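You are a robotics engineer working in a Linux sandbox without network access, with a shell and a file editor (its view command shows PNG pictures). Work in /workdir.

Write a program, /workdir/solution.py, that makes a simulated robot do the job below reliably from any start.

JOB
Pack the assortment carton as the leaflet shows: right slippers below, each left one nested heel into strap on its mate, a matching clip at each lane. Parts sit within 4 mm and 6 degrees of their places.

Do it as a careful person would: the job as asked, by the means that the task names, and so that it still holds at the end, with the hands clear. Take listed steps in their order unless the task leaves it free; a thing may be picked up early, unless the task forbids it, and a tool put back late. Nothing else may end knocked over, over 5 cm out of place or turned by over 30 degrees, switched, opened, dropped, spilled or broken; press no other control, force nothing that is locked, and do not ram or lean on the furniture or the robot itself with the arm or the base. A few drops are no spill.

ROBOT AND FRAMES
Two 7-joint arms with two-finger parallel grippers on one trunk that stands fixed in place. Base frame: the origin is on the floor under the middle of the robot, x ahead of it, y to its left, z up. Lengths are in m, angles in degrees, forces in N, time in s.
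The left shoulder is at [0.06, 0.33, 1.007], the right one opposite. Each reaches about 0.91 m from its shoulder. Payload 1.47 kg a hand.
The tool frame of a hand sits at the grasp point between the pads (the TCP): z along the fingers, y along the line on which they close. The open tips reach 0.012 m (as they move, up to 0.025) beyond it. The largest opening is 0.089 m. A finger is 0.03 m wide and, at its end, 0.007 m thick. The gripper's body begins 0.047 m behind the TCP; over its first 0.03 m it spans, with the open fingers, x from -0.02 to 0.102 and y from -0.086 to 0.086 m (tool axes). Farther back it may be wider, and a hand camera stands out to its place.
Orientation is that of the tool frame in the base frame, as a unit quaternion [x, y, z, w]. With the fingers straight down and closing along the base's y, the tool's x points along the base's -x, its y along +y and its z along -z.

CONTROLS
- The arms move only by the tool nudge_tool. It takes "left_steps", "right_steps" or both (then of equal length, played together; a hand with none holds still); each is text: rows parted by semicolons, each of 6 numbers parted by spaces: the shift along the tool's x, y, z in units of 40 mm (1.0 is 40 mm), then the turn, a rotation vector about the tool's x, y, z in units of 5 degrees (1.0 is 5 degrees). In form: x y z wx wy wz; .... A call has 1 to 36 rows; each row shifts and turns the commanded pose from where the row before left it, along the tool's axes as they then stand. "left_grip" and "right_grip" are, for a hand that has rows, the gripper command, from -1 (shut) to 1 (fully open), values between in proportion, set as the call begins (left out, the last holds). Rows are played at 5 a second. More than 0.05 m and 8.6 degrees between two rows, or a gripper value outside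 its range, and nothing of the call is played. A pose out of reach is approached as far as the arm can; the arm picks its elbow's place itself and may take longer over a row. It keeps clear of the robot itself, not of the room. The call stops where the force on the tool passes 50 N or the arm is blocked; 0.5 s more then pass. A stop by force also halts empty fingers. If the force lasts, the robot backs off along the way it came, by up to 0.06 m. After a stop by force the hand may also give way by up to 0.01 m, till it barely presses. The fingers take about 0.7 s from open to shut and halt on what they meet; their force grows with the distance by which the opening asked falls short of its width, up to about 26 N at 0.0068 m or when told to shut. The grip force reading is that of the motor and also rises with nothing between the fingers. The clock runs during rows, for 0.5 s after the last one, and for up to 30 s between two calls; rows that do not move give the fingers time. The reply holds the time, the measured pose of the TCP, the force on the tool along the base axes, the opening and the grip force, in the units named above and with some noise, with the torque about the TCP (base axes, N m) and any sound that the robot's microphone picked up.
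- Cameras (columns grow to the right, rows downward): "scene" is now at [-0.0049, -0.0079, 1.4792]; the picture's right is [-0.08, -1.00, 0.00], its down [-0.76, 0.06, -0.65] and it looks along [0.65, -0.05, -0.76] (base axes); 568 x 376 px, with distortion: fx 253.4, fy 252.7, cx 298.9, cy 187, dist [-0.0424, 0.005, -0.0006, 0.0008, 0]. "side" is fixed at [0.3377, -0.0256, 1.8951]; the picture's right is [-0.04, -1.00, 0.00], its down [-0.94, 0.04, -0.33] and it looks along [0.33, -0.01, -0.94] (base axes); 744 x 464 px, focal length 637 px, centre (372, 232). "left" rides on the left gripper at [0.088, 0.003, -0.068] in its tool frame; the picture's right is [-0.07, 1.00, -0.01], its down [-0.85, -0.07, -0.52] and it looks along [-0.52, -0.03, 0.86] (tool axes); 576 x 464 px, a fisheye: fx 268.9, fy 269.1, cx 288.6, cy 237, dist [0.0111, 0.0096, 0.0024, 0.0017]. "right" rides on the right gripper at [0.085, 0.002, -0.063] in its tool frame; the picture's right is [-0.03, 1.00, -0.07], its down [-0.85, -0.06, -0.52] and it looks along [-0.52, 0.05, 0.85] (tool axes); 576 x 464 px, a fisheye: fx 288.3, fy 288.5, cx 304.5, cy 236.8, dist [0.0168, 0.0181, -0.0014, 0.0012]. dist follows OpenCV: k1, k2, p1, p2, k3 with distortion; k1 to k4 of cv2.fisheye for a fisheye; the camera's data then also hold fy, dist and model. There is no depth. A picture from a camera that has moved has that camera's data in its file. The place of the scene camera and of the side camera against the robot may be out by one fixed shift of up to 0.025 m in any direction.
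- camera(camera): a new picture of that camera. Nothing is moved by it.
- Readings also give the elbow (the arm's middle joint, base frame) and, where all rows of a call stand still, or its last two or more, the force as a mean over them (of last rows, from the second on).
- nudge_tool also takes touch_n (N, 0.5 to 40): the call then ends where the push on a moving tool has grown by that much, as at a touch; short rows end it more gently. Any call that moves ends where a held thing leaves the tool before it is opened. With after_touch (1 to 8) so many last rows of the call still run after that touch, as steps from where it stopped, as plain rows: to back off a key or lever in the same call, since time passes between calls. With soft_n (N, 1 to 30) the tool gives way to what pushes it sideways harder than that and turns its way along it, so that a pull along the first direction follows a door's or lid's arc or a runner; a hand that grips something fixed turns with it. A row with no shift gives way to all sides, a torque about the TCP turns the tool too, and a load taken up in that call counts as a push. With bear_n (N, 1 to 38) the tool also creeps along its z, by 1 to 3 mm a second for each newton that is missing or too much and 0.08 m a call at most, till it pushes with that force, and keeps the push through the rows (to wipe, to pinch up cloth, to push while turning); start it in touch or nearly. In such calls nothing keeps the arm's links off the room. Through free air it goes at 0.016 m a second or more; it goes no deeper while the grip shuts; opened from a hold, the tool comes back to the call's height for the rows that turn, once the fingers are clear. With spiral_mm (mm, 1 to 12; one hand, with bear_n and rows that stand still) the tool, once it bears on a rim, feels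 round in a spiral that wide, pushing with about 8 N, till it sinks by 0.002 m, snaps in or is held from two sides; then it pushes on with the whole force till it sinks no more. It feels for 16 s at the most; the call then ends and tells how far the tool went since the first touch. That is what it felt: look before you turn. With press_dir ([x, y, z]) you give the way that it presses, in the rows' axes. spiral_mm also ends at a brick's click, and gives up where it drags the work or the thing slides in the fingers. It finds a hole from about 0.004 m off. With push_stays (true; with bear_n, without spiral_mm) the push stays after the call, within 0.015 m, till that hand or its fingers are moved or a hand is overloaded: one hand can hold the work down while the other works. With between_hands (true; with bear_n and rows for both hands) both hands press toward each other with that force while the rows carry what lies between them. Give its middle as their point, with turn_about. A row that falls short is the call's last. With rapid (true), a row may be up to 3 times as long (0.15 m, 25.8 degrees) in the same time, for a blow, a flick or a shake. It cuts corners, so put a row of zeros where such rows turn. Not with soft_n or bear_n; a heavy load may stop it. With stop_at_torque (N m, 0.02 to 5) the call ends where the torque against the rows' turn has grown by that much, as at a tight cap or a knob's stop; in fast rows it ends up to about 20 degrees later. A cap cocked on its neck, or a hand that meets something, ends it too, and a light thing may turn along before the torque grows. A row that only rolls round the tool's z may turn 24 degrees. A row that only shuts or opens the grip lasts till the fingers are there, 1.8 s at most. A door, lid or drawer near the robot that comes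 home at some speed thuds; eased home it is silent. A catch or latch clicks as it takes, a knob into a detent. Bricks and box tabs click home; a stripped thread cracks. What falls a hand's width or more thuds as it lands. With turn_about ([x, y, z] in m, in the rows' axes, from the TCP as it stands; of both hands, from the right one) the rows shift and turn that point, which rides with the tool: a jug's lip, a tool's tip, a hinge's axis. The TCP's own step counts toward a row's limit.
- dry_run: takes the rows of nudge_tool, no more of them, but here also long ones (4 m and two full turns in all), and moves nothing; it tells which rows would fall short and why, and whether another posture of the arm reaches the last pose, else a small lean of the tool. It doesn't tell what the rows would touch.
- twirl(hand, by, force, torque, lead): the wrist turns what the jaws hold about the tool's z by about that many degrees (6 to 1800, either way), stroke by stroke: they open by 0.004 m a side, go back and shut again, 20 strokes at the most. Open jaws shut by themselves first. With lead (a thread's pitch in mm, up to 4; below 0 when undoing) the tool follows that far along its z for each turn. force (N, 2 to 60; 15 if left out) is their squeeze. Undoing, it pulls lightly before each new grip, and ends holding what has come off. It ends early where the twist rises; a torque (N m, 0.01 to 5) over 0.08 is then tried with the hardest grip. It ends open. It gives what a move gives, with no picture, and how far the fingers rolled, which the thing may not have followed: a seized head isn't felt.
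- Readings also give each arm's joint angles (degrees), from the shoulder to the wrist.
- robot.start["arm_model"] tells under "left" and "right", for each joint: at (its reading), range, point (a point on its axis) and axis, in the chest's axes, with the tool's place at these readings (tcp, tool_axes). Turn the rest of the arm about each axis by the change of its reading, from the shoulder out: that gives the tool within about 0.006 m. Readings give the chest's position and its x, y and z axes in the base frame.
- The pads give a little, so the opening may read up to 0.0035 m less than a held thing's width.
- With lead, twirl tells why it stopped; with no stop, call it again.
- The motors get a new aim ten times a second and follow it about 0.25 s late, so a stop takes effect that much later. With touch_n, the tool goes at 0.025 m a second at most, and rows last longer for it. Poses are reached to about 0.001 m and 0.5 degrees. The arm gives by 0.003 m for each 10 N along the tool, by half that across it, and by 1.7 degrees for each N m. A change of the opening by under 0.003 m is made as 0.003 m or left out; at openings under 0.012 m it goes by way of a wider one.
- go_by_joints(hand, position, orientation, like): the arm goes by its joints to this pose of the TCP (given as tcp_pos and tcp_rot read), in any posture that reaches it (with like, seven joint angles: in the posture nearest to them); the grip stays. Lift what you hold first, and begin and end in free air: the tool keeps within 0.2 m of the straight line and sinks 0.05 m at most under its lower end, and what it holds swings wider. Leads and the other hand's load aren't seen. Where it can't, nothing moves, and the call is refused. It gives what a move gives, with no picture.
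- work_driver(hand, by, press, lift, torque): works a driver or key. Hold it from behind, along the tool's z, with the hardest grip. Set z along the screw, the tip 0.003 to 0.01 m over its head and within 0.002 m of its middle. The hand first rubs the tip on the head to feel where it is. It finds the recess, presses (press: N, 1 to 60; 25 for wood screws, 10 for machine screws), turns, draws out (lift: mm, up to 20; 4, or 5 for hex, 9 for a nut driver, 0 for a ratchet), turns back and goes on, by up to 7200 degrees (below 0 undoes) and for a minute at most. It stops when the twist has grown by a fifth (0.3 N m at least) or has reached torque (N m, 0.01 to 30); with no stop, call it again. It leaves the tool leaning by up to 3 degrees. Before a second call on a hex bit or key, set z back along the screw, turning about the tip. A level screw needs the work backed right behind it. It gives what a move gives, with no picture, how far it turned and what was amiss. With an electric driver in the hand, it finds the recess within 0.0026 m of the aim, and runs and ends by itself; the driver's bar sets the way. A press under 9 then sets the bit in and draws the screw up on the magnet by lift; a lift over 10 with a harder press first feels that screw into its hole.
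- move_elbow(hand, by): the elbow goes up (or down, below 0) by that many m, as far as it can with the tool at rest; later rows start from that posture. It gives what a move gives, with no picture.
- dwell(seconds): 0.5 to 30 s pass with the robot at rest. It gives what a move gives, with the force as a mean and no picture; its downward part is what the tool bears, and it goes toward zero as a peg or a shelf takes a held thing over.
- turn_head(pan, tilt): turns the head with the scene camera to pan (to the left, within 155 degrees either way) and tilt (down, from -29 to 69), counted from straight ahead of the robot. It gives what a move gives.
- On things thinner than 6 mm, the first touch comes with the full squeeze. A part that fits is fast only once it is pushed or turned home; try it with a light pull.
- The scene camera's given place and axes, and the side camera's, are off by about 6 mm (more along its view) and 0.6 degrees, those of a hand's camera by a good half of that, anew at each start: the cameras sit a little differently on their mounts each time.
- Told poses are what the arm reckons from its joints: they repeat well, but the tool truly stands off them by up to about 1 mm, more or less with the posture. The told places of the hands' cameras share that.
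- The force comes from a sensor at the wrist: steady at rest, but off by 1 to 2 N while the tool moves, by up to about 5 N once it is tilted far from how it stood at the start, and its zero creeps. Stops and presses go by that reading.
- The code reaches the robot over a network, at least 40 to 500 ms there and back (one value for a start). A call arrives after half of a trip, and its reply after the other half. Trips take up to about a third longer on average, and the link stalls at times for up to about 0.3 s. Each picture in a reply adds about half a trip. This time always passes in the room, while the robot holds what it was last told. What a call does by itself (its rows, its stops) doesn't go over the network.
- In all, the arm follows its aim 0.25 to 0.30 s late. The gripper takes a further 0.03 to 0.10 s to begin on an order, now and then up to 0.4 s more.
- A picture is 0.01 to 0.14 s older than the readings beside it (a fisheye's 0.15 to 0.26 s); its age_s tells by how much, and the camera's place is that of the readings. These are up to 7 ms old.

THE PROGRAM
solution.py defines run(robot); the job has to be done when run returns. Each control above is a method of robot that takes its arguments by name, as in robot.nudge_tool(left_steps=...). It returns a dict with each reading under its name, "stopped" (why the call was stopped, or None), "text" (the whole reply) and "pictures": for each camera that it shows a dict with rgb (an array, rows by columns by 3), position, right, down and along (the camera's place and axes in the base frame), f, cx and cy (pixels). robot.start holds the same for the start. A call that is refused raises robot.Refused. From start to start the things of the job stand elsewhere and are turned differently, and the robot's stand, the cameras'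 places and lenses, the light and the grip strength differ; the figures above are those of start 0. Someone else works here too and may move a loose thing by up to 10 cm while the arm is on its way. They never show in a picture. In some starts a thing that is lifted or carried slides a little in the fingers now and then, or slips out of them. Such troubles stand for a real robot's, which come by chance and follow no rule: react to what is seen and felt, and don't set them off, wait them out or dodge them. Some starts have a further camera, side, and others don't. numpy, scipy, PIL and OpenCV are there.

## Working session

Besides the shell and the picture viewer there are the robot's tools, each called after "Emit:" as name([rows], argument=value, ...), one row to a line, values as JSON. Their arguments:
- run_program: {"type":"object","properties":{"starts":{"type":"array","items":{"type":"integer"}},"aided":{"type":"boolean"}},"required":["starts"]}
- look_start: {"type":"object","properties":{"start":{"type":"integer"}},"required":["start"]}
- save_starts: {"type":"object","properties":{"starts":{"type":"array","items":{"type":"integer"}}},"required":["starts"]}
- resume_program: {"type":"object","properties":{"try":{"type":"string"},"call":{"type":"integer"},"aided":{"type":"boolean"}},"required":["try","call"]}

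Start 0 reads:
time_s: 0.0
left_tcp_pos: [0.4128, 0.2095, 1.0932]
left_tcp_rot: [0.0, 1.0, 0.0, 0.0]
left_contact_force: [0.0, 0.0, 0.0]
left_ft_torque: [0.0, 0.0, 0.0]
left_grip_width: 0.0888
left_grasp_force: 0.0
left_joint angles: [71.6, -28.6, -39.8, 115.8, -17.9, 87.2, -143.7]
left_elbow: [0.059, 0.44, 1.2832]
right_tcp_pos: [0.4349, -0.1573, 1.0195]
right_tcp_rot: [0.0, 1.0, -0.001, -0.001]
right_contact_force: [0.0, 0.0, 0.0]
right_ft_torque: [0.0, 0.0, 0.0]
right_grip_width: 0.0888
right_grasp_force: 0.2
right_joint angles: [66.3, -15.9, -37.2, 121.2, -10.1, 72.0, -146.6]
right_elbow: [0.0731, -0.3798, 1.2998]
chest position: [0.0002, -0.0002, 1.0071]
chest axes: [[1.0, -0.0005, 0.0], [0.0005, 1.0, 0.0], [0.0, 0.0, 1.0]]
head pan, tilt: [-4.7, 49.6]
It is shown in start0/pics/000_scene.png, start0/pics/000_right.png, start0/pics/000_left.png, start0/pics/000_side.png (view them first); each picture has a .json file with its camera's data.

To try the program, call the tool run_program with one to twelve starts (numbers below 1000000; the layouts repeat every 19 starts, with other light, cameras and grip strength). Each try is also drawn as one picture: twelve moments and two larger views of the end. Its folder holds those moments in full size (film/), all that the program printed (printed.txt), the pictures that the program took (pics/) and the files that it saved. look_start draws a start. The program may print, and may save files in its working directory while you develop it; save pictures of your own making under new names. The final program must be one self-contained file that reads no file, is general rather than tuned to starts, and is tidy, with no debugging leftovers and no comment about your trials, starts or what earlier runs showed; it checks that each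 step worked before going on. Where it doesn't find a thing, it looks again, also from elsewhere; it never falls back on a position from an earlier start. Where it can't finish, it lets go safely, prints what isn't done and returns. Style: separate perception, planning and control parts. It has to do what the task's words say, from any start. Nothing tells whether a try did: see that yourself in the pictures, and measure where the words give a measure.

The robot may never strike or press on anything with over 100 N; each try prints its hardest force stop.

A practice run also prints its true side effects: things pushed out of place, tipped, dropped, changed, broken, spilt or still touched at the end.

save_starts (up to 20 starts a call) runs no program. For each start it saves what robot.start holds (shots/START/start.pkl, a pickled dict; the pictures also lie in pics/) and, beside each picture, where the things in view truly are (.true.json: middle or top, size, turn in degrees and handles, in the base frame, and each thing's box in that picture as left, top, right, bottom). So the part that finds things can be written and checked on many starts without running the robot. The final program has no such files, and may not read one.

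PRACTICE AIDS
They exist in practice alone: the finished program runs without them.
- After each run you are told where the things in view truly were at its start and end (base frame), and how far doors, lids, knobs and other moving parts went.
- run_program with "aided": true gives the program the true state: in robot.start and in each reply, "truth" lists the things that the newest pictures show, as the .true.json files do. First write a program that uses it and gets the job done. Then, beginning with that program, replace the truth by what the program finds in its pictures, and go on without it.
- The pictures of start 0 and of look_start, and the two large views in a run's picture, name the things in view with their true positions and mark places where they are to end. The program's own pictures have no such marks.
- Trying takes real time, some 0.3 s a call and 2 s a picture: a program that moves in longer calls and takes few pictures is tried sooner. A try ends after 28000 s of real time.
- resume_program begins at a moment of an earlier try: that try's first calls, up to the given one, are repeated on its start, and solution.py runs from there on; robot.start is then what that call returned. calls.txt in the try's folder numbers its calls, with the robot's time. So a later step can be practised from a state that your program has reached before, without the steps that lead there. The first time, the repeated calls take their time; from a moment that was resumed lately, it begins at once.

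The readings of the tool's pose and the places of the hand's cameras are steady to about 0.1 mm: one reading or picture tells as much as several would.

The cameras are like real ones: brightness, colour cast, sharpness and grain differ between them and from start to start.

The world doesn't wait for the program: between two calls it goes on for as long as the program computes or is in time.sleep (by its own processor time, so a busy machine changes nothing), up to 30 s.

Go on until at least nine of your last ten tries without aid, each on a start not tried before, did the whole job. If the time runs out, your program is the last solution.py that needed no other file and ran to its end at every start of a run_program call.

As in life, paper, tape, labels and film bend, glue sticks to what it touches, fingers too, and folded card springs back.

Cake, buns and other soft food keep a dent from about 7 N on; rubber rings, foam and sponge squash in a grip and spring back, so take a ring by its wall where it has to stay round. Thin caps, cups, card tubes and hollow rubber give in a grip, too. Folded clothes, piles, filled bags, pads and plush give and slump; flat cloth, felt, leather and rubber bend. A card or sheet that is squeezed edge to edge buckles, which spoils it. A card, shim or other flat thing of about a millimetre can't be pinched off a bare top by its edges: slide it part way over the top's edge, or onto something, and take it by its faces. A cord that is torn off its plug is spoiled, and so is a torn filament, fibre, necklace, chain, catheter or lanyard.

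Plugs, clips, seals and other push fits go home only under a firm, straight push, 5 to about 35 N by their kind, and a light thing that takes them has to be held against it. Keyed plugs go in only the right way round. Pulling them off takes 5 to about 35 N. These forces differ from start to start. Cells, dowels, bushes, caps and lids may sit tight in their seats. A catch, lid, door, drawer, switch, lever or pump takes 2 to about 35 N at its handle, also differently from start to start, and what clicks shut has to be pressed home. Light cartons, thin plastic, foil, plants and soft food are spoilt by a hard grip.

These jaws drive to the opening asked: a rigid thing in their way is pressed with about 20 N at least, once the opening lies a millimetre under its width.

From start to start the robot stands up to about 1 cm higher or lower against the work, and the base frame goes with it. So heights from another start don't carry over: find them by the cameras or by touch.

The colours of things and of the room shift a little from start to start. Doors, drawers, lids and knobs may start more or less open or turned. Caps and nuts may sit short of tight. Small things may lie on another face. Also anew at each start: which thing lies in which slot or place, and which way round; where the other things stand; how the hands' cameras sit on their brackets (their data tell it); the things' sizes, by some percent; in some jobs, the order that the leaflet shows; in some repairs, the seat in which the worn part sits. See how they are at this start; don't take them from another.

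```bash
cd /workdir && ls -laR . | head -50 && cat start0/pics/*.json; nproc; free -g; python3 -c "import sys, cv2, scipy, numpy; print(sys.version, cv2.__version__, scipy.__version__, numpy.__version__)"
```

```text
.:
total 16
drwxr-xr-x  4 agent agent 4096 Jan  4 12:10 .
drwxr-xr-x 22 root  root  4096 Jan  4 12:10 ..
drwxr-xr-x  2 agent agent 4096 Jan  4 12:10 pics
drwxr-xr-x  3 agent agent 4096 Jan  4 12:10 start0

./pics:
total 8
drwxr-xr-x 2 agent agent 4096 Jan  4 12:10 .
drwxr-xr-x 4 agent agent 4096 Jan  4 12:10 ..

./start0:
total 12
drwxr-xr-x 3 agent agent 4096 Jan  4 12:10 .
drwxr-xr-x 4 agent agent 4096 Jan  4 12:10 ..
drwxr-xr-x 2 agent agent 4096 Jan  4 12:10 pics

./start0/pics:
total 1556
drwxr-xr-x 2 agent agent   4096 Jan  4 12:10 .
drwxr-xr-x 3 agent agent   4096 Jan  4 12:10 ..
-rw-r--r-- 1 agent agent    274 Jan  1  1970 000_left.json
-rw-r--r-- 1 agent agent 395160 Jan  1  1970 000_left.png
-rw-r--r-- 1 agent agent    274 Jan  1  1970 000_right.json
-rw-r--r-- 1 agent agent 375838 Jan  1  1970 000_right.png
-rw-r--r-- 1 agent agent    278 Jan  1  1970 000_scene.json
-rw-r--r-- 1 agent agent 299064 Jan  1  1970 000_scene.png
-rw-r--r-- 1 agent agent    198 Jan  1  1970 000_side.json
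-rw-r--r-- 1 agent agent 490012 Jan  1  1970 000_side.png
{"position": [0.3242, 0.2123, 1.1606], "right": [0.0728, 0.9972, 0.0139], "down": [0.8533, -0.0695, 0.5168], "along": [0.5163, -0.0258, -0.8561], "f": 268.9, "cx": 288.6, "cy": 237.0, "fy": 269.1, "dist": [0.0111, 0.0096, 0.0024, 0.0017], "model": "fisheye", "age_s": 0.221}{"position": [0.3503, -0.1547, 1.0829], "right": [0.026, 0.9971, 0.0714], "down": [0.8514, -0.0595, 0.5211], "along": [0.5239, 0.0472, -0.8504], "f": 288.3, "cx": 304.5, "cy": 236.8, "fy": 288.5, "dist": [0.0168, 0.0181, -0.0014, 0.0012], "model": "fisheye", "age_s": 0.239}{"position": [-0.0049, -0.0079, 1.4792], "right": [-0.0818, -0.9966, 0.0], "down": [-0.7588, 0.0623, -0.6483], "along": [0.6461, -0.053, -0.7614], "f": 253.4, "cx": 298.9, "cy": 187.0, "fy": 252.7, "dist": [-0.0424, 0.005, -0.0006, 0.0008, 0], "model": "radial", "age_s": 0.043}{"position": [0.3377, -0.0256, 1.8951], "right": [-0.0443, -0.999, 0.0], "down": [-0.9415, 0.0418, -0.3343], "along": [0.334, -0.0148, -0.9425], "f": 637.4, "cx": 372.0, "cy": 232.0, "age_s": 0.097}2
               total        used        free      shared  buff/cache   available
Mem:               3           0           3           0           0           3
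Swap:              0           0           0
3.13.15 (main, Aug  5 2026, 12:25:43) [GCC 15.3.0] 4.12.0 1.16.1 2.3.5
```

View /workdir/start0/pics/000_scene.png

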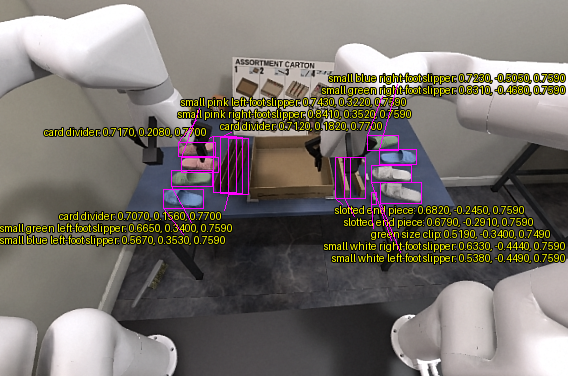

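View /workdir/start0/pics/000_side.png

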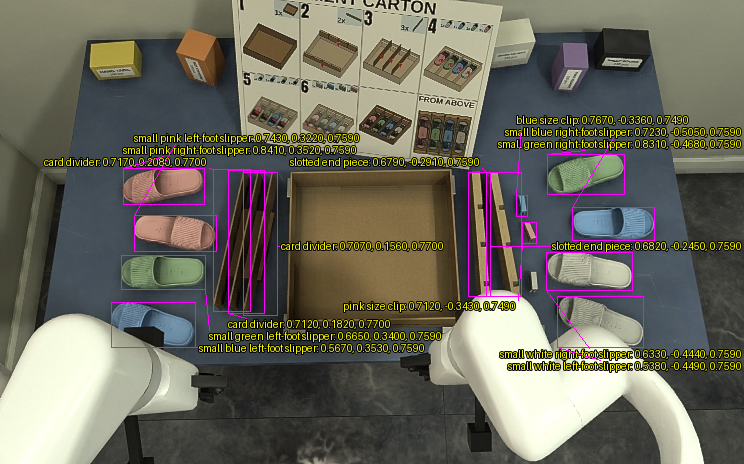

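View /workdir/start0/pics/000_left.png

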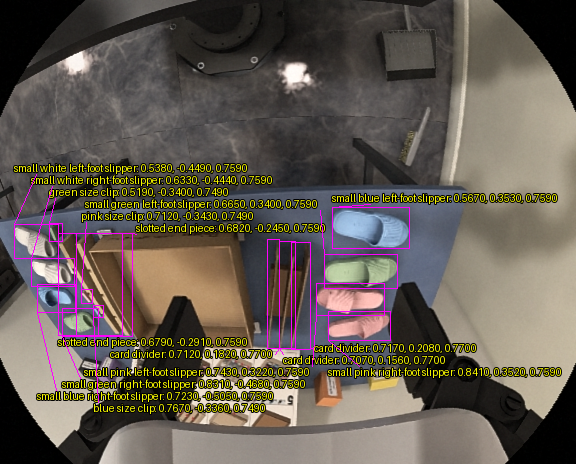

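View /workdir/start0/pics/000_right.png

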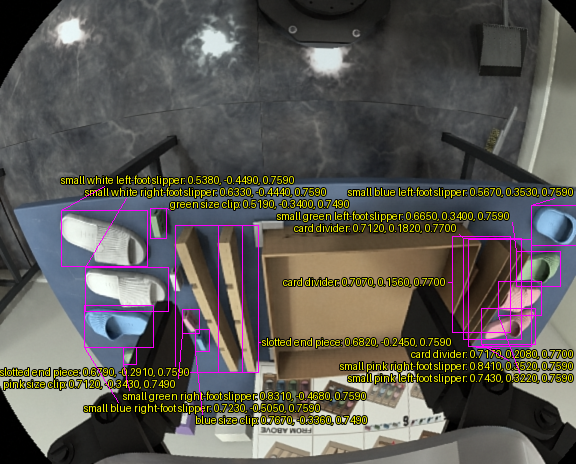

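Emit:
save_starts(starts=[0,1,2,3,4,5,6,7,8,9,10,11,12,13,14,15,16,17,18])

```text
shots/0: start.pkl, pics/000_scene.true.json, pics/000_right.true.json, pics/000_left.true.json, pics/000_side.true.json
shots/1: start.pkl, pics/000_scene.true.json, pics/000_right.true.json, pics/000_left.true.json, pics/000_side.true.json
shots/2: start.pkl, pics/000_scene.true.json, pics/000_right.true.json, pics/000_left.true.json, pics/000_side.true.json
shots/3: start.pkl, pics/000_scene.true.json, pics/000_right.true.json, pics/000_left.true.json, pics/000_side.true.json
shots/4: start.pkl, pics/000_scene.true.json, pics/000_right.true.json, pics/000_left.true.json, pics/000_side.true.json
shots/5: start.pkl, pics/000_scene.true.json, pics/000_right.true.json, pics/000_left.true.json, pics/000_side.true.json
shots/6: start.pkl, pics/000_scene.true.json, pics/000_right.true.json, pics/000_left.true.json, pics/000_side.true.json
shots/7: start.pkl, pics/000_scene.true.json, pics/000_right.true.json, pics/000_left.true.json, pics/000_side.true.json
shots/8: start.pkl, pics/000_scene.true.json, pics/000_right.true.json, pics/000_left.true.json, pics/000_side.true.json
shots/9: start.pkl, pics/000_scene.true.json, pics/000_right.true.json, pics/000_left.true.json, pics/000_side.true.json
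shots/10: start.pkl, pics/000_scene.true.json, pics/000_right.true.json, pics/000_left.true.json, pics/000_side.true.json
shots/11: start.pkl, pics/000_scene.true.json, pics/000_right.true.json, pics/000_left.true.json, pics/000_side.true.json
shots/12: start.pkl, pics/000_scene.true.json, pics/000_right.true.json, pics/000_left.true.json, pics/000_side.true.json
shots/13: start.pkl, pics/000_scene.true.json, pics/000_right.true.json, pics/000_left.true.json, pics/000_side.true.json
shots/14: start.pkl, pics/000_scene.true.json, pics/000_right.true.json, pics/000_left.true.json, pics/000_side.true.json
shots/15: start.pkl, pics/000_scene.true.json, pics/000_right.true.json, pics/000_left.true.json, pics/000_side.true.json
shots/16: start.pkl, pics/000_scene.true.json, pics/000_right.true.json, pics/000_left.true.json, pics/000_side.true.json
shots/17: start.pkl, pics/000_scene.true.json, pics/000_right.true.json, pics/000_left.true.json, pics/000_side.true.json
shots/18: start.pkl, pics/000_scene.true.json, pics/000_right.true.json, pics/000_left.true.json, pics/000_side.true.json
```

Emit:
look_start(start=1)

```text
time_s: 0.0
left_tcp_pos: [0.4618, 0.0198, 1.0175]
left_tcp_rot: [0.001, 1.0, 0.0, 0.0]
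left_contact_force: [0.0, 0.0, 0.0]
left_ft_torque: [0.0, 0.0, 0.0]
left_grip_width: 0.0888
left_grasp_force: 0.2
left_joint angles: [24.6, 6.0, 13.9, 101.7, -1.6, 72.5, -141.3]
left_elbow: [0.1292, 0.285, 1.2931]
right_tcp_pos: [0.4054, -0.364, 1.03]
right_tcp_rot: [0.0, 1.0, -0.001, 0.001]
right_contact_force: [0.0, 0.0, 0.0]
right_ft_torque: [0.0, 0.0, 0.0]
right_grip_width: 0.0888
right_grasp_force: 0.0
right_joint angles: [71.7, -54.2, -51.8, 127.9, -39.8, 92.1, -146.7]
right_elbow: [0.0301, -0.5511, 1.205]
chest position: [0.0, -0.0, 1.007]
chest axes: [[1.0, -0.0001, 0.0], [0.0001, 1.0, 0.0], [0.0, 0.0, 1.0]]
head pan, tilt: [-4.3, 51.4]
pictures: runs/002_start1/pics/000_scene.png, runs/002_start1/pics/000_right.png, runs/002_start1/pics/000_left.png, runs/002_start1/pics/000_side.png
```

```bash
cd /workdir && ls -R shots/0 runs; cat shots/0/pics/000_side.true.json; python3 -c "
import pickle
d=pickle.load(open('shots/0/start.pkl','rb'))
for k,v in d.items():
    if k=='pictures':
        for c,p in v.items(): print(c,{a:(b if a!='rgb' else b.shape) for a,b in p.items()})
    else: print(k,repr(v))
"
```

```text
runs:
002_start1

runs/002_start1:
pics

runs/002_start1/pics:
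000_left.json
000_left.png
000_right.json
000_right.png
000_scene.json
000_scene.png
000_side.json
000_side.png

shots/0:
pics
start.pkl

shots/0/pics:
000_left.json
000_left.png
000_left.true.json
000_right.json
000_right.png
000_right.true.json
000_scene.json
000_scene.png
000_scene.true.json
000_side.json
000_side.png
000_side.true.json
{"time_s": 0.0, "things": [{"name": "slotted end piece", "centre": [0.682, -0.245, 0.759], "size": [0.29, 0.015, 0.046], "yaw": -1.0, "tilt": 0, "foot_top_z": [0.736, 0.782], "box": [468, 172, 490, 296]}, {"name": "slotted end piece", "centre": [0.679, -0.291, 0.759], "size": [0.29, 0.015, 0.046], "yaw": 3.0, "tilt": 0, "foot_top_z": [0.736, 0.782], "box": [486, 172, 521, 296]}, {"name": "card divider", "centre": [0.717, 0.208, 0.77], "size": [0.26, 0.003, 0.057], "yaw": 170.0, "tilt": 0, "foot_top_z": [0.741, 0.798], "box": [213, 169, 250, 311]}, {"name": "card divider", "centre": [0.712, 0.182, 0.77], "size": [0.26, 0.003, 0.057], "yaw": 170.0, "tilt": 0, "foot_top_z": [0.741, 0.798], "box": [228, 170, 264, 313]}, {"name": "card divider", "centre": [0.707, 0.156, 0.77], "size": [0.26, 0.003, 0.057], "yaw": 170.0, "tilt": 0, "foot_top_z": [0.741, 0.798], "box": [243, 172, 277, 315]}, {"name": "small pink right-foot slipper", "centre": [0.841, 0.352, 0.759], "size": [0.061, 0.154, 0.046], "yaw": 7.0, "tilt": 0, "foot_top_z": [0.736, 0.782], "box": [123, 168, 204, 204]}, {"name": "small pink left-foot slipper", "centre": [0.743, 0.322, 0.759], "size": [0.061, 0.154, 0.046], "yaw": 169.0, "tilt": 0, "foot_top_z": [0.736, 0.782], "box": [134, 215, 216, 251]}, {"name": "pink size clip", "centre": [0.712, -0.343, 0.749], "size": [0.032, 0.01, 0.025], "yaw": 15.0, "tilt": 0, "foot_top_z": [0.736, 0.761], "box": [522, 222, 536, 243]}, {"name":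 "small green right-foot slipper", "centre": [0.831, -0.468, 0.759], "size": [0.061, 0.154, 0.046], "yaw": 14.0, "tilt": 0, "foot_top_z": [0.736, 0.782], "box": [547, 154, 624, 194]}, {"name": "small green left-foot slipper", "centre": [0.665, 0.34, 0.759], "size": [0.061, 0.154, 0.046], "yaw": -1.0, "tilt": 0, "foot_top_z": [0.736, 0.782], "box": [121, 255, 205, 289]}, {"name": "green size clip", "centre": [0.519, -0.34, 0.749], "size": [0.032, 0.01, 0.025], "yaw": -4.0, "tilt": 0, "foot_top_z": [0.736, 0.761]}, {"name": "small blue right-foot slipper", "centre": [0.723, -0.505, 0.759], "size": [0.061, 0.154, 0.046], "yaw": 178.0, "tilt": 0, "foot_top_z": [0.736, 0.782], "box": [572, 207, 654, 240]}, {"name": "small blue left-foot slipper", "centre": [0.567, 0.353, 0.759], "size": [0.061, 0.154, 0.046], "yaw": -17.0, "tilt": 0, "foot_top_z": [0.736, 0.782], "box": [111, 302, 195, 347]}, {"name": "blue size clip", "centre": [0.767, -0.336, 0.749], "size": [0.032, 0.01, 0.025], "yaw": 2.0, "tilt": 0, "foot_top_z": [0.736, 0.761], "box": [516, 195, 527, 216]}, {"name": "small white right-foot slipper", "centre": [0.633, -0.444, 0.759], "size": [0.061, 0.154, 0.046], "yaw": -12.0, "tilt": 0, "foot_top_z": [0.736, 0.782], "box": [546, 252, 632, 290]}, {"name": "small white left-foot slipper", "centre": [0.538, -0.449, 0.759], "size": [0.061, 0.154, 0.046], "yaw": -23.0, "tilt": 0, "foot_top_z": [0.736, 0.782], "box": [557, 296, 643, 347]}]}stopped None
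text 'time_s: 0.0\nleft_tcp_pos: [0.4128, 0.2095, 1.0932]\nleft_tcp_rot: [0.0, 1.0, 0.0, 0.0]\nleft_contact_force: [0.0, 0.0, 0.0]\nleft_ft_torque: [0.0, 0.0, 0.0]\nleft_grip_width: 0.0888\nleft_grasp_force: 0.0\nleft_joint angles: [71.6, -28.6, -39.8, 115.8, -17.9, 87.2, -143.7]\nleft_elbow: [0.059, 0.44, 1.2832]\nright_tcp_pos: [0.4349, -0.1573, 1.0195]\nright_tcp_rot: [0.0, 1.0, -0.001, -0.001]\nright_contact_force: [0.0, 0.0, 0.0]\nright_ft_torque: [0.0, 0.0, 0.0]\nright_grip_width: 0.0888\nright_grasp_force: 0.2\nright_joint angles: [66.3, -15.9, -37.2, 121.2, -10.1, 72.0, -146.6]\nright_elbow: [0.0731, -0.3798, 1.2998]\nchest position: [0.0002, -0.0002, 1.0071]\nchest axes: [[1.0, -0.0005, 0.0], [0.0005, 1.0, 0.0], [0.0, 0.0, 1.0]]\nhead pan, tilt: [-4.7, 49.6]'
time_s 0.0
left_tcp_pos [0.4128, 0.2095, 1.0932]
left_tcp_rot [0.0, 1.0, 0.0, 0.0]
left_contact_force [0.0, 0.0, 0.0]
left_ft_torque [0.0, 0.0, 0.0]
left_grip_width 0.0888
left_grasp_force 0.0
left_joint angles [71.6, -28.6, -39.8, 115.8, -17.9, 87.2, -143.7]
left_elbow [0.059, 0.44, 1.2832]
right_tcp_pos [0.4349, -0.1573, 1.0195]
right_tcp_rot [0.0, 1.0, -0.001, -0.001]
right_contact_force [0.0, 0.0, 0.0]
right_ft_torque [0.0, 0.0, 0.0]
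right_grip_width 0.0888
right_grasp_force 0.2
right_joint angles [66.3, -15.9, -37.2, 121.2, -10.1, 72.0, -146.6]
right_elbow [0.0731, -0.3798, 1.2998]
chest position [0.0002, -0.0002, 1.0071]
chest axes [[1.0, -0.0005, 0.0], [0.0005, 1.0, 0.0], [0.0, 0.0, 1.0]]
head pan, tilt [-4.7, 49.6]
scene {'position': array([-0.0049, -0.0079,  1.4792]), 'right': array([-0.0818, -0.9966,  0.    ]), 'down': array([-0.7588,  0.0623, -0.6483]), 'along': array([ 0.6461, -0.053 , -0.7614]), 'f': 253.4, 'cx': 298.9, 'cy': 187.0, 'fy': 252.7, 'dist': array([-0.0424,  0.005 , -0.0006,  0.0008,  0.    ]), 'model': 'radial', 'age_s': 0.043, 'rgb': (376, 568, 3)}
right {'position': array([ 0.3503, -0.1547,  1.0829]), 'right': array([0.026 , 0.9971, 0.0714]), 'down': array([ 0.8514, -0.0595,  0.5211]), 'along': array([ 0.5239,  0.0472, -0.8504]), 'f': 288.3, 'cx': 304.5, 'cy': 236.8, 'fy': 288.5, 'dist': array([ 0.0168,  0.0181, -0.0014,  0.0012]), 'model': 'fisheye', 'age_s': 0.239, 'rgb': (464, 576, 3)}
left {'position': array([0.3242, 0.2123, 1.1606]), 'right': array([0.0728, 0.9972, 0.0139]), 'down': array([ 0.8533, -0.0695,  0.5168]), 'along': array([ 0.5163, -0.0258, -0.8561]), 'f': 268.9, 'cx': 288.6, 'cy': 237.0, 'fy': 269.1, 'dist': array([0.0111, 0.0096, 0.0024, 0.0017]), 'model': 'fisheye', 'age_s': 0.221, 'rgb': (464, 576, 3)}
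side {'position': array([ 0.3377, -0.0256,  1.8951]), 'right': array([-0.0443, -0.999 ,  0.    ]), 'down': array([-0.9415,  0.0418, -0.3343]), 'along': array([ 0.334 , -0.0148, -0.9425]), 'f': 637.4, 'cx': 372.0, 'cy': 232.0, 'age_s': 0.097, 'rgb': (464, 744, 3)}
arm_model {'left': {'at': [71.56, -28.64, -39.8, 115.77, -17.91, 87.16, -143.71], 'range': [[-175.0, 175.0], [-116.0, 118.0], [-175.0, 175.0], [-3.0, 181.0], [-175.0, 175.0], [-95.0, 178.0], [-175.0, 175.0]], 'point': [[0.06, 0.33, 0.0], [0.06, 0.33, 0.0], [0.0156, 0.4632, 0.2572], [0.0587, 0.4403, 0.2765], [0.3514, 0.2547, 0.3331], [0.3514, 0.2547, 0.3331], [0.4126, 0.2097, 0.236]], 'axis': [[0.0, 0.0, -1.0], [0.9487, 0.3162, 0.0], [0.1516, -0.4547, -0.8777], [0.5513, 0.7759, -0.3068], [-0.8048, 0.5915, 0.0499], [0.5922, 0.8058, 0.0003], [0.0, -0.0004, 1.0]], 'slides': [False, False, False, False, False, False, False], 'tcp': [0.4126, 0.2098, 0.0862], 'tool_axes': [[-1.0, 0.0004, 0.0], [0.0004, 1.0, 0.0004], [0.0, 0.0004, -1.0]]}, 'right': {'at': [66.35, -15.94, -37.16, 121.16, -10.08, 72.03, -146.56], 'range': [[-175.0, 175.0], [-116.0, 118.0], [-175.0, 175.0], [-3.0, 181.0], [-175.0, 175.0], [-95.0, 178.0], [-175.0, 175.0]], 'point': [[0.06, -0.33, 0.0], [0.06, -0.33, 0.0], [0.0277, -0.4037, 0.2817], [0.0729, -0.3796, 0.2932], [0.3719, -0.1985, 0.2595], [0.3719, -0.1985, 0.2595], [0.4352, -0.1568, 0.1624]], 'axis': [[0.0, 0.0, 1.0], [-0.916, 0.4012, 0.0], [-0.1102, -0.2516, 0.9615], [-0.497, 0.8517, 0.1659], [0.7936, 0.5235, -0.3102], [-0.5508, 0.8347, -0.0004], [-0.0012, -0.0013, -1.0]], 'slides': [False, False, False, False, False, False, False], 'tcp': [0.435, -0.157, 0.0126], 'tool_axes': [[-1.0, 0.0003, 0.0012], [0.0003, 1.0, -0.0013], [-0.0012, -0.0013, -1.0]]}}
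```

View /workdir/runs/002_start1/pics/000_side.png

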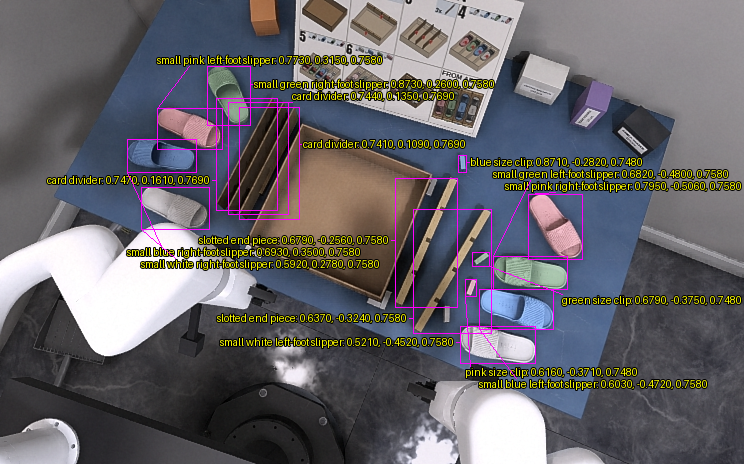

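```bash
cd /workdir && mkdir -p dev v && cat > dev/mont.py <<'E'
import cv2, numpy as np, sys
def mont(ims, cols, scale=1.0):
    h=max(i.shape[0] for i in ims); w=max(i.shape[1] for i in ims)
    rows=(len(ims)+cols-1)//cols
    M=np.zeros((rows*h,cols*w,3),np.uint8)
    for k,i in enumerate(ims):
        if i.ndim==2: i=cv2.cvtColor(i,cv2.COLOR_GRAY2BGR)
        M[(k//cols)*h:(k//cols)*h+i.shape[0],(k%cols)*w:(k%cols)*w+i.shape[1]]=i
    if scale!=1: M=cv2.resize(M,None,fx=scale,fy=scale,interpolation=cv2.INTER_AREA if scale<1 else cv2.INTER_CUBIC)
    return M
if __name__=='__main__':
    out,cols,scale=sys.argv[1],int(sys.argv[2]),float(sys.argv[3])
    cv2.imwrite(out,mont([cv2.imread(f) for f in sys.argv[4:]],cols,scale))
E
python3 dev/mont.py v/a.png 3 0.85 shots/{0,1,2,3,4,5,6,7,8}/pics/000_side.png
python3 dev/mont.py v/b.png 3 0.85 shots/{9,10,11,12,13,14,15,16,17}/pics/000_side.png
python3 - <<'E'
import json,glob
for s in range(19):
    T={}
    for f in glob.glob(f'shots/{s}/pics/*.true.json'):
        for t in json.load(open(f))['things']:
            T[(t['name'],tuple(t['centre']))]=t
    print('start',s,len(T))
    if s<3:
      for k in sorted(T):
        t=T[k]; print('  ',t['name'],t['centre'],t['size'],t['yaw'],t['tilt'],t['foot_top_z'])
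    else:
      print('  ',{(t['name'].split()[-1],tuple(t['size']),t['tilt'],t['foot_top_z'][0]) for t in T.values()}, {t['name'].split()[0] for t in T.values()})
E
```

```text
start 0 16
   blue size clip [0.767, -0.336, 0.749] [0.032, 0.01, 0.025] 2.0 0 [0.736, 0.761]
   card divider [0.707, 0.156, 0.77] [0.26, 0.003, 0.057] 170.0 0 [0.741, 0.798]
   card divider [0.712, 0.182, 0.77] [0.26, 0.003, 0.057] 170.0 0 [0.741, 0.798]
   card divider [0.717, 0.208, 0.77] [0.26, 0.003, 0.057] 170.0 0 [0.741, 0.798]
   green size clip [0.519, -0.34, 0.749] [0.032, 0.01, 0.025] -4.0 0 [0.736, 0.761]
   pink size clip [0.712, -0.343, 0.749] [0.032, 0.01, 0.025] 15.0 0 [0.736, 0.761]
   slotted end piece [0.679, -0.291, 0.759] [0.29, 0.015, 0.046] 3.0 0 [0.736, 0.782]
   slotted end piece [0.682, -0.245, 0.759] [0.29, 0.015, 0.046] -1.0 0 [0.736, 0.782]
   small blue left-foot slipper [0.567, 0.353, 0.759] [0.061, 0.154, 0.046] -17.0 0 [0.736, 0.782]
   small blue right-foot slipper [0.723, -0.505, 0.759] [0.061, 0.154, 0.046] 178.0 0 [0.736, 0.782]
   small green left-foot slipper [0.665, 0.34, 0.759] [0.061, 0.154, 0.046] -1.0 0 [0.736, 0.782]
   small green right-foot slipper [0.831, -0.468, 0.759] [0.061, 0.154, 0.046] 14.0 0 [0.736, 0.782]
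   small pink left-foot slipper [0.743, 0.322, 0.759] [0.061, 0.154, 0.046] 169.0 0 [0.736, 0.782]
   small pink right-foot slipper [0.841, 0.352, 0.759] [0.061, 0.154, 0.046] 7.0 0 [0.736, 0.782]
   small white left-foot slipper [0.538, -0.449, 0.759] [0.061, 0.154, 0.046] -23.0 0 [0.736, 0.782]
   small white right-foot slipper [0.633, -0.444, 0.759] [0.061, 0.154, 0.046] -12.0 0 [0.736, 0.782]
start 1 16
   blue size clip [0.871, -0.282, 0.748] [0.032, 0.01, 0.024] 20.0 0 [0.736, 0.76]
   card divider [0.741, 0.109, 0.769] [0.256, 0.003, 0.056] 173.0 0 [0.74, 0.797]
   card divider [0.744, 0.135, 0.769] [0.256, 0.003, 0.056] 173.0 0 [0.74, 0.797]
   card divider [0.747, 0.161, 0.769] [0.256, 0.003, 0.056] 173.0 0 [0.74, 0.797]
   green size clip [0.679, -0.375, 0.748] [0.032, 0.01, 0.024] 143.0 0 [0.736, 0.76]
   pink size clip [0.616, -0.371, 0.748] [0.032, 0.01, 0.024] 175.0 0 [0.736, 0.76]
   slotted end piece [0.637, -0.324, 0.758] [0.285, 0.015, 0.045] -14.0 0 [0.736, 0.781]
   slotted end piece [0.679, -0.256, 0.758] [0.285, 0.015, 0.045] -7.0 0 [0.736, 0.781]
   small blue left-foot slipper [0.603, -0.472, 0.758] [0.06, 0.151, 0.045] -178.0 0 [0.736, 0.781]
   small blue right-foot slipper [0.693, 0.35, 0.758] [0.06, 0.151, 0.045] 6.0 0 [0.736, 0.781]
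   small green left-foot slipper [0.682, -0.48, 0.758] [0.06, 0.151, 0.045] 8.0 0 [0.736, 0.781]
   small green right-foot slipper [0.873, 0.26, 0.758] [0.06, 0.151, 0.045] -45.0 0 [0.736, 0.781]
   small pink left-foot slipper [0.773, 0.315, 0.758] [0.06, 0.151, 0.045] 174.0 0 [0.736, 0.781]
   small pink right-foot slipper [0.795, -0.506, 0.758] [0.06, 0.151, 0.045] 138.0 0 [0.736, 0.781]
   small white left-foot slipper [0.521, -0.452, 0.758] [0.06, 0.151, 0.045] 6.0 0 [0.736, 0.781]
   small white right-foot slipper [0.592, 0.278, 0.758] [0.06, 0.151, 0.045] 175.0 0 [0.736, 0.781]
start 2 16
   blue size clip [0.619, -0.402, 0.752] [0.033, 0.01, 0.025] -174.0 0 [0.74, 0.765]
   card divider [0.711, 0.069, 0.769] [0.268, 0.003, 0.059] 175.0 0 [0.74, 0.798]
   card divider [0.73, 0.114, 0.774] [0.268, 0.003, 0.059] 172.0 0 [0.745, 0.803]
   card divider [0.734, 0.141, 0.774] [0.268, 0.003, 0.059] 172.0 0 [0.745, 0.803]
   green size clip [0.567, -0.396, 0.752] [0.033, 0.01, 0.025] -20.0 0 [0.74, 0.765]
   pink size clip [0.769, -0.398, 0.752] [0.033, 0.01, 0.025] 11.0 0 [0.74, 0.765]
   slotted end piece [0.664, -0.294, 0.763] [0.298, 0.016, 0.047] -6.0 0 [0.74, 0.787]
   slotted end piece [0.669, -0.353, 0.763] [0.298, 0.016, 0.047] -6.0 0 [0.74, 0.787]
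   small blue left-foot slipper [0.684, 0.285, 0.763] [0.063, 0.158, 0.047] 171.0 0 [0.74, 0.787]
   small blue right-foot slipper [0.599, -0.505, 0.763] [0.063, 0.158, 0.047] -179.0 0 [0.74, 0.787]
   small green left-foot slipper [0.585, 0.276, 0.763] [0.063, 0.158, 0.047] -14.0 0 [0.74, 0.787]
   small green right-foot slipper [0.706, -0.503, 0.763] [0.063, 0.158, 0.047] 173.0 0 [0.74, 0.787]
   small pink left-foot slipper [0.774, 0.267, 0.763] [0.063, 0.158, 0.047] -178.0 0 [0.74, 0.787]
   small pink right-foot slipper [0.507, -0.512, 0.763] [0.063, 0.158, 0.047] -17.0 0 [0.74, 0.787]
   small white left-foot slipper [0.88, 0.245, 0.763] [0.063, 0.158, 0.047] 13.0 0 [0.74, 0.787]
   small white right-foot slipper [0.925, -0.391, 0.763] [0.063, 0.158, 0.047] -33.0 0 [0.74, 0.787]
start 3 16
   {('piece', (0.285, 0.015, 0.045), 0, 0.748), ('clip', (0.032, 0.01, 0.024), 0, 0.748), ('divider', (0.256, 0.003, 0.056), 0, 0.753), ('slipper', (0.06, 0.151, 0.045), 0, 0.748)} {'pink', 'card', 'slotted', 'green', 'blue', 'small'}
start 4 16
   {('divider', (0.257, 0.003, 0.056), 0, 0.75), ('slipper', (0.06, 0.152, 0.045), 0, 0.745), ('piece', (0.286, 0.015, 0.045), 0, 0.745), ('clip', (0.032, 0.01, 0.024), 0, 0.745)} {'pink', 'card', 'slotted', 'green', 'blue', 'small'}
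start 5 16
   {('slipper', (0.061, 0.154, 0.046), 0, 0.734), ('piece', (0.291, 0.015, 0.046), 0, 0.734), ('clip', (0.033, 0.01, 0.025), 0, 0.734), ('divider', (0.261, 0.003, 0.057), 0, 0.739)} {'pink', 'card', 'slotted', 'green', 'blue', 'small'}
start 6 16
   {('clip', (0.033, 0.01, 0.025), 0, 0.734), ('piece', (0.292, 0.015, 0.046), 0, 0.734), ('slipper', (0.062, 0.155, 0.046), 0, 0.734), ('divider', (0.263, 0.003, 0.058), 0, 0.739)} {'pink', 'card', 'slotted', 'green', 'blue', 'small'}
start 7 16
   {('slipper', (0.062, 0.157, 0.047), 0, 0.735), ('clip', (0.033, 0.01, 0.025), 0, 0.735), ('divider', (0.267, 0.003, 0.059), 0, 0.74), ('piece', (0.297, 0.016, 0.047), 0, 0.735)} {'pink', 'card', 'slotted', 'green', 'blue', 'small'}
start 8 16
   {('piece', (0.297, 0.016, 0.047), 0, 0.732), ('clip', (0.033, 0.01, 0.025), 0, 0.732), ('slipper', (0.063, 0.158, 0.047), 0, 0.732), ('divider', (0.267, 0.003, 0.059), 0, 0.737)} {'pink', 'card', 'slotted', 'green', 'blue', 'small'}
start 9 16
   {('piece', (0.285, 0.015, 0.045), 0, 0.739), ('clip', (0.032, 0.01, 0.024), 0, 0.739), ('divider', (0.256, 0.003, 0.056), 0, 0.743), ('slipper', (0.06, 0.151, 0.045), 0, 0.739)} {'pink', 'card', 'slotted', 'green', 'blue', 'small'}
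start 10 16
   {('divider', (0.259, 0.003, 0.057), 0, 0.738), ('clip', (0.032, 0.01, 0.025), 0, 0.734), ('piece', (0.288, 0.015, 0.045), 0, 0.734), ('slipper', (0.061, 0.153, 0.045), 0, 0.734)} {'pink', 'card', 'slotted', 'green', 'blue', 'small'}
start 11 16
   {('piece', (0.282, 0.015, 0.045), 0, 0.732), ('divider', (0.254, 0.003, 0.056), 0, 0.737), ('slipper', (0.059, 0.15, 0.045), 0, 0.732), ('divider', (0.254, 0.003, 0.056), 0, 0.732), ('clip', (0.032, 0.01, 0.024), 0, 0.732)} {'pink', 'card', 'slotted', 'green', 'blue', 'small'}
start 12 16
   {('slipper', (0.06, 0.152, 0.045), 0, 0.743), ('divider', (0.258, 0.003, 0.057), 0, 0.748), ('piece', (0.287, 0.015, 0.045), 0, 0.744), ('clip', (0.032, 0.01, 0.025), 0, 0.743)} {'pink', 'card', 'slotted', 'green', 'blue', 'small'}
start 13 16
   {('clip', (0.034, 0.01, 0.026), 0, 0.734), ('slipper', (0.063, 0.16, 0.048), 0, 0.734), ('piece', (0.302, 0.016, 0.048), 0, 0.734), ('divider', (0.271, 0.003, 0.059), 0, 0.739)} {'pink', 'card', 'slotted', 'green', 'blue', 'small'}
start 14 16
   {('piece', (0.294, 0.015, 0.046), 0, 0.746), ('clip', (0.033, 0.01, 0.025), 0, 0.746), ('slipper', (0.062, 0.156, 0.046), 0, 0.746), ('divider', (0.264, 0.003, 0.058), 0, 0.751), ('divider', (0.264, 0.003, 0.058), 0, 0.746)} {'pink', 'card', 'slotted', 'green', 'blue', 'small'}
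start 15 16
   {('divider', (0.272, 0.003, 0.06), 0, 0.749), ('divider', (0.272, 0.003, 0.06), 0, 0.744), ('slipper', (0.064, 0.161, 0.048), 0, 0.744), ('clip', (0.034, 0.01, 0.026), 0, 0.744), ('piece', (0.303, 0.016, 0.048), 0, 0.744)} {'pink', 'card', 'slotted', 'green', 'blue', 'small'}
start 16 16
   {('slipper', (0.063, 0.158, 0.047), 0, 0.743), ('divider', (0.268, 0.003, 0.059), 0, 0.748), ('clip', (0.033, 0.01, 0.026), 0, 0.743), ('piece', (0.299, 0.016, 0.047), 0, 0.743)} {'pink', 'card', 'slotted', 'green', 'blue', 'small'}
start 17 16
   {('divider', (0.258, 0.003, 0.057), 0, 0.74), ('slipper', (0.06, 0.152, 0.045), 0, 0.735), ('piece', (0.287, 0.015, 0.045), 0, 0.735), ('clip', (0.032, 0.01, 0.025), 0, 0.735)} {'pink', 'card', 'slotted', 'green', 'blue', 'small'}
start 18 16
   {('slipper', (0.061, 0.154, 0.046), 0, 0.735), ('piece', (0.291, 0.015, 0.046), 0, 0.735), ('divider', (0.261, 0.003, 0.057), 0, 0.74), ('clip', (0.032, 0.01, 0.025), 0, 0.735)} {'pink', 'card', 'slotted', 'green', 'blue', 'small'}
```

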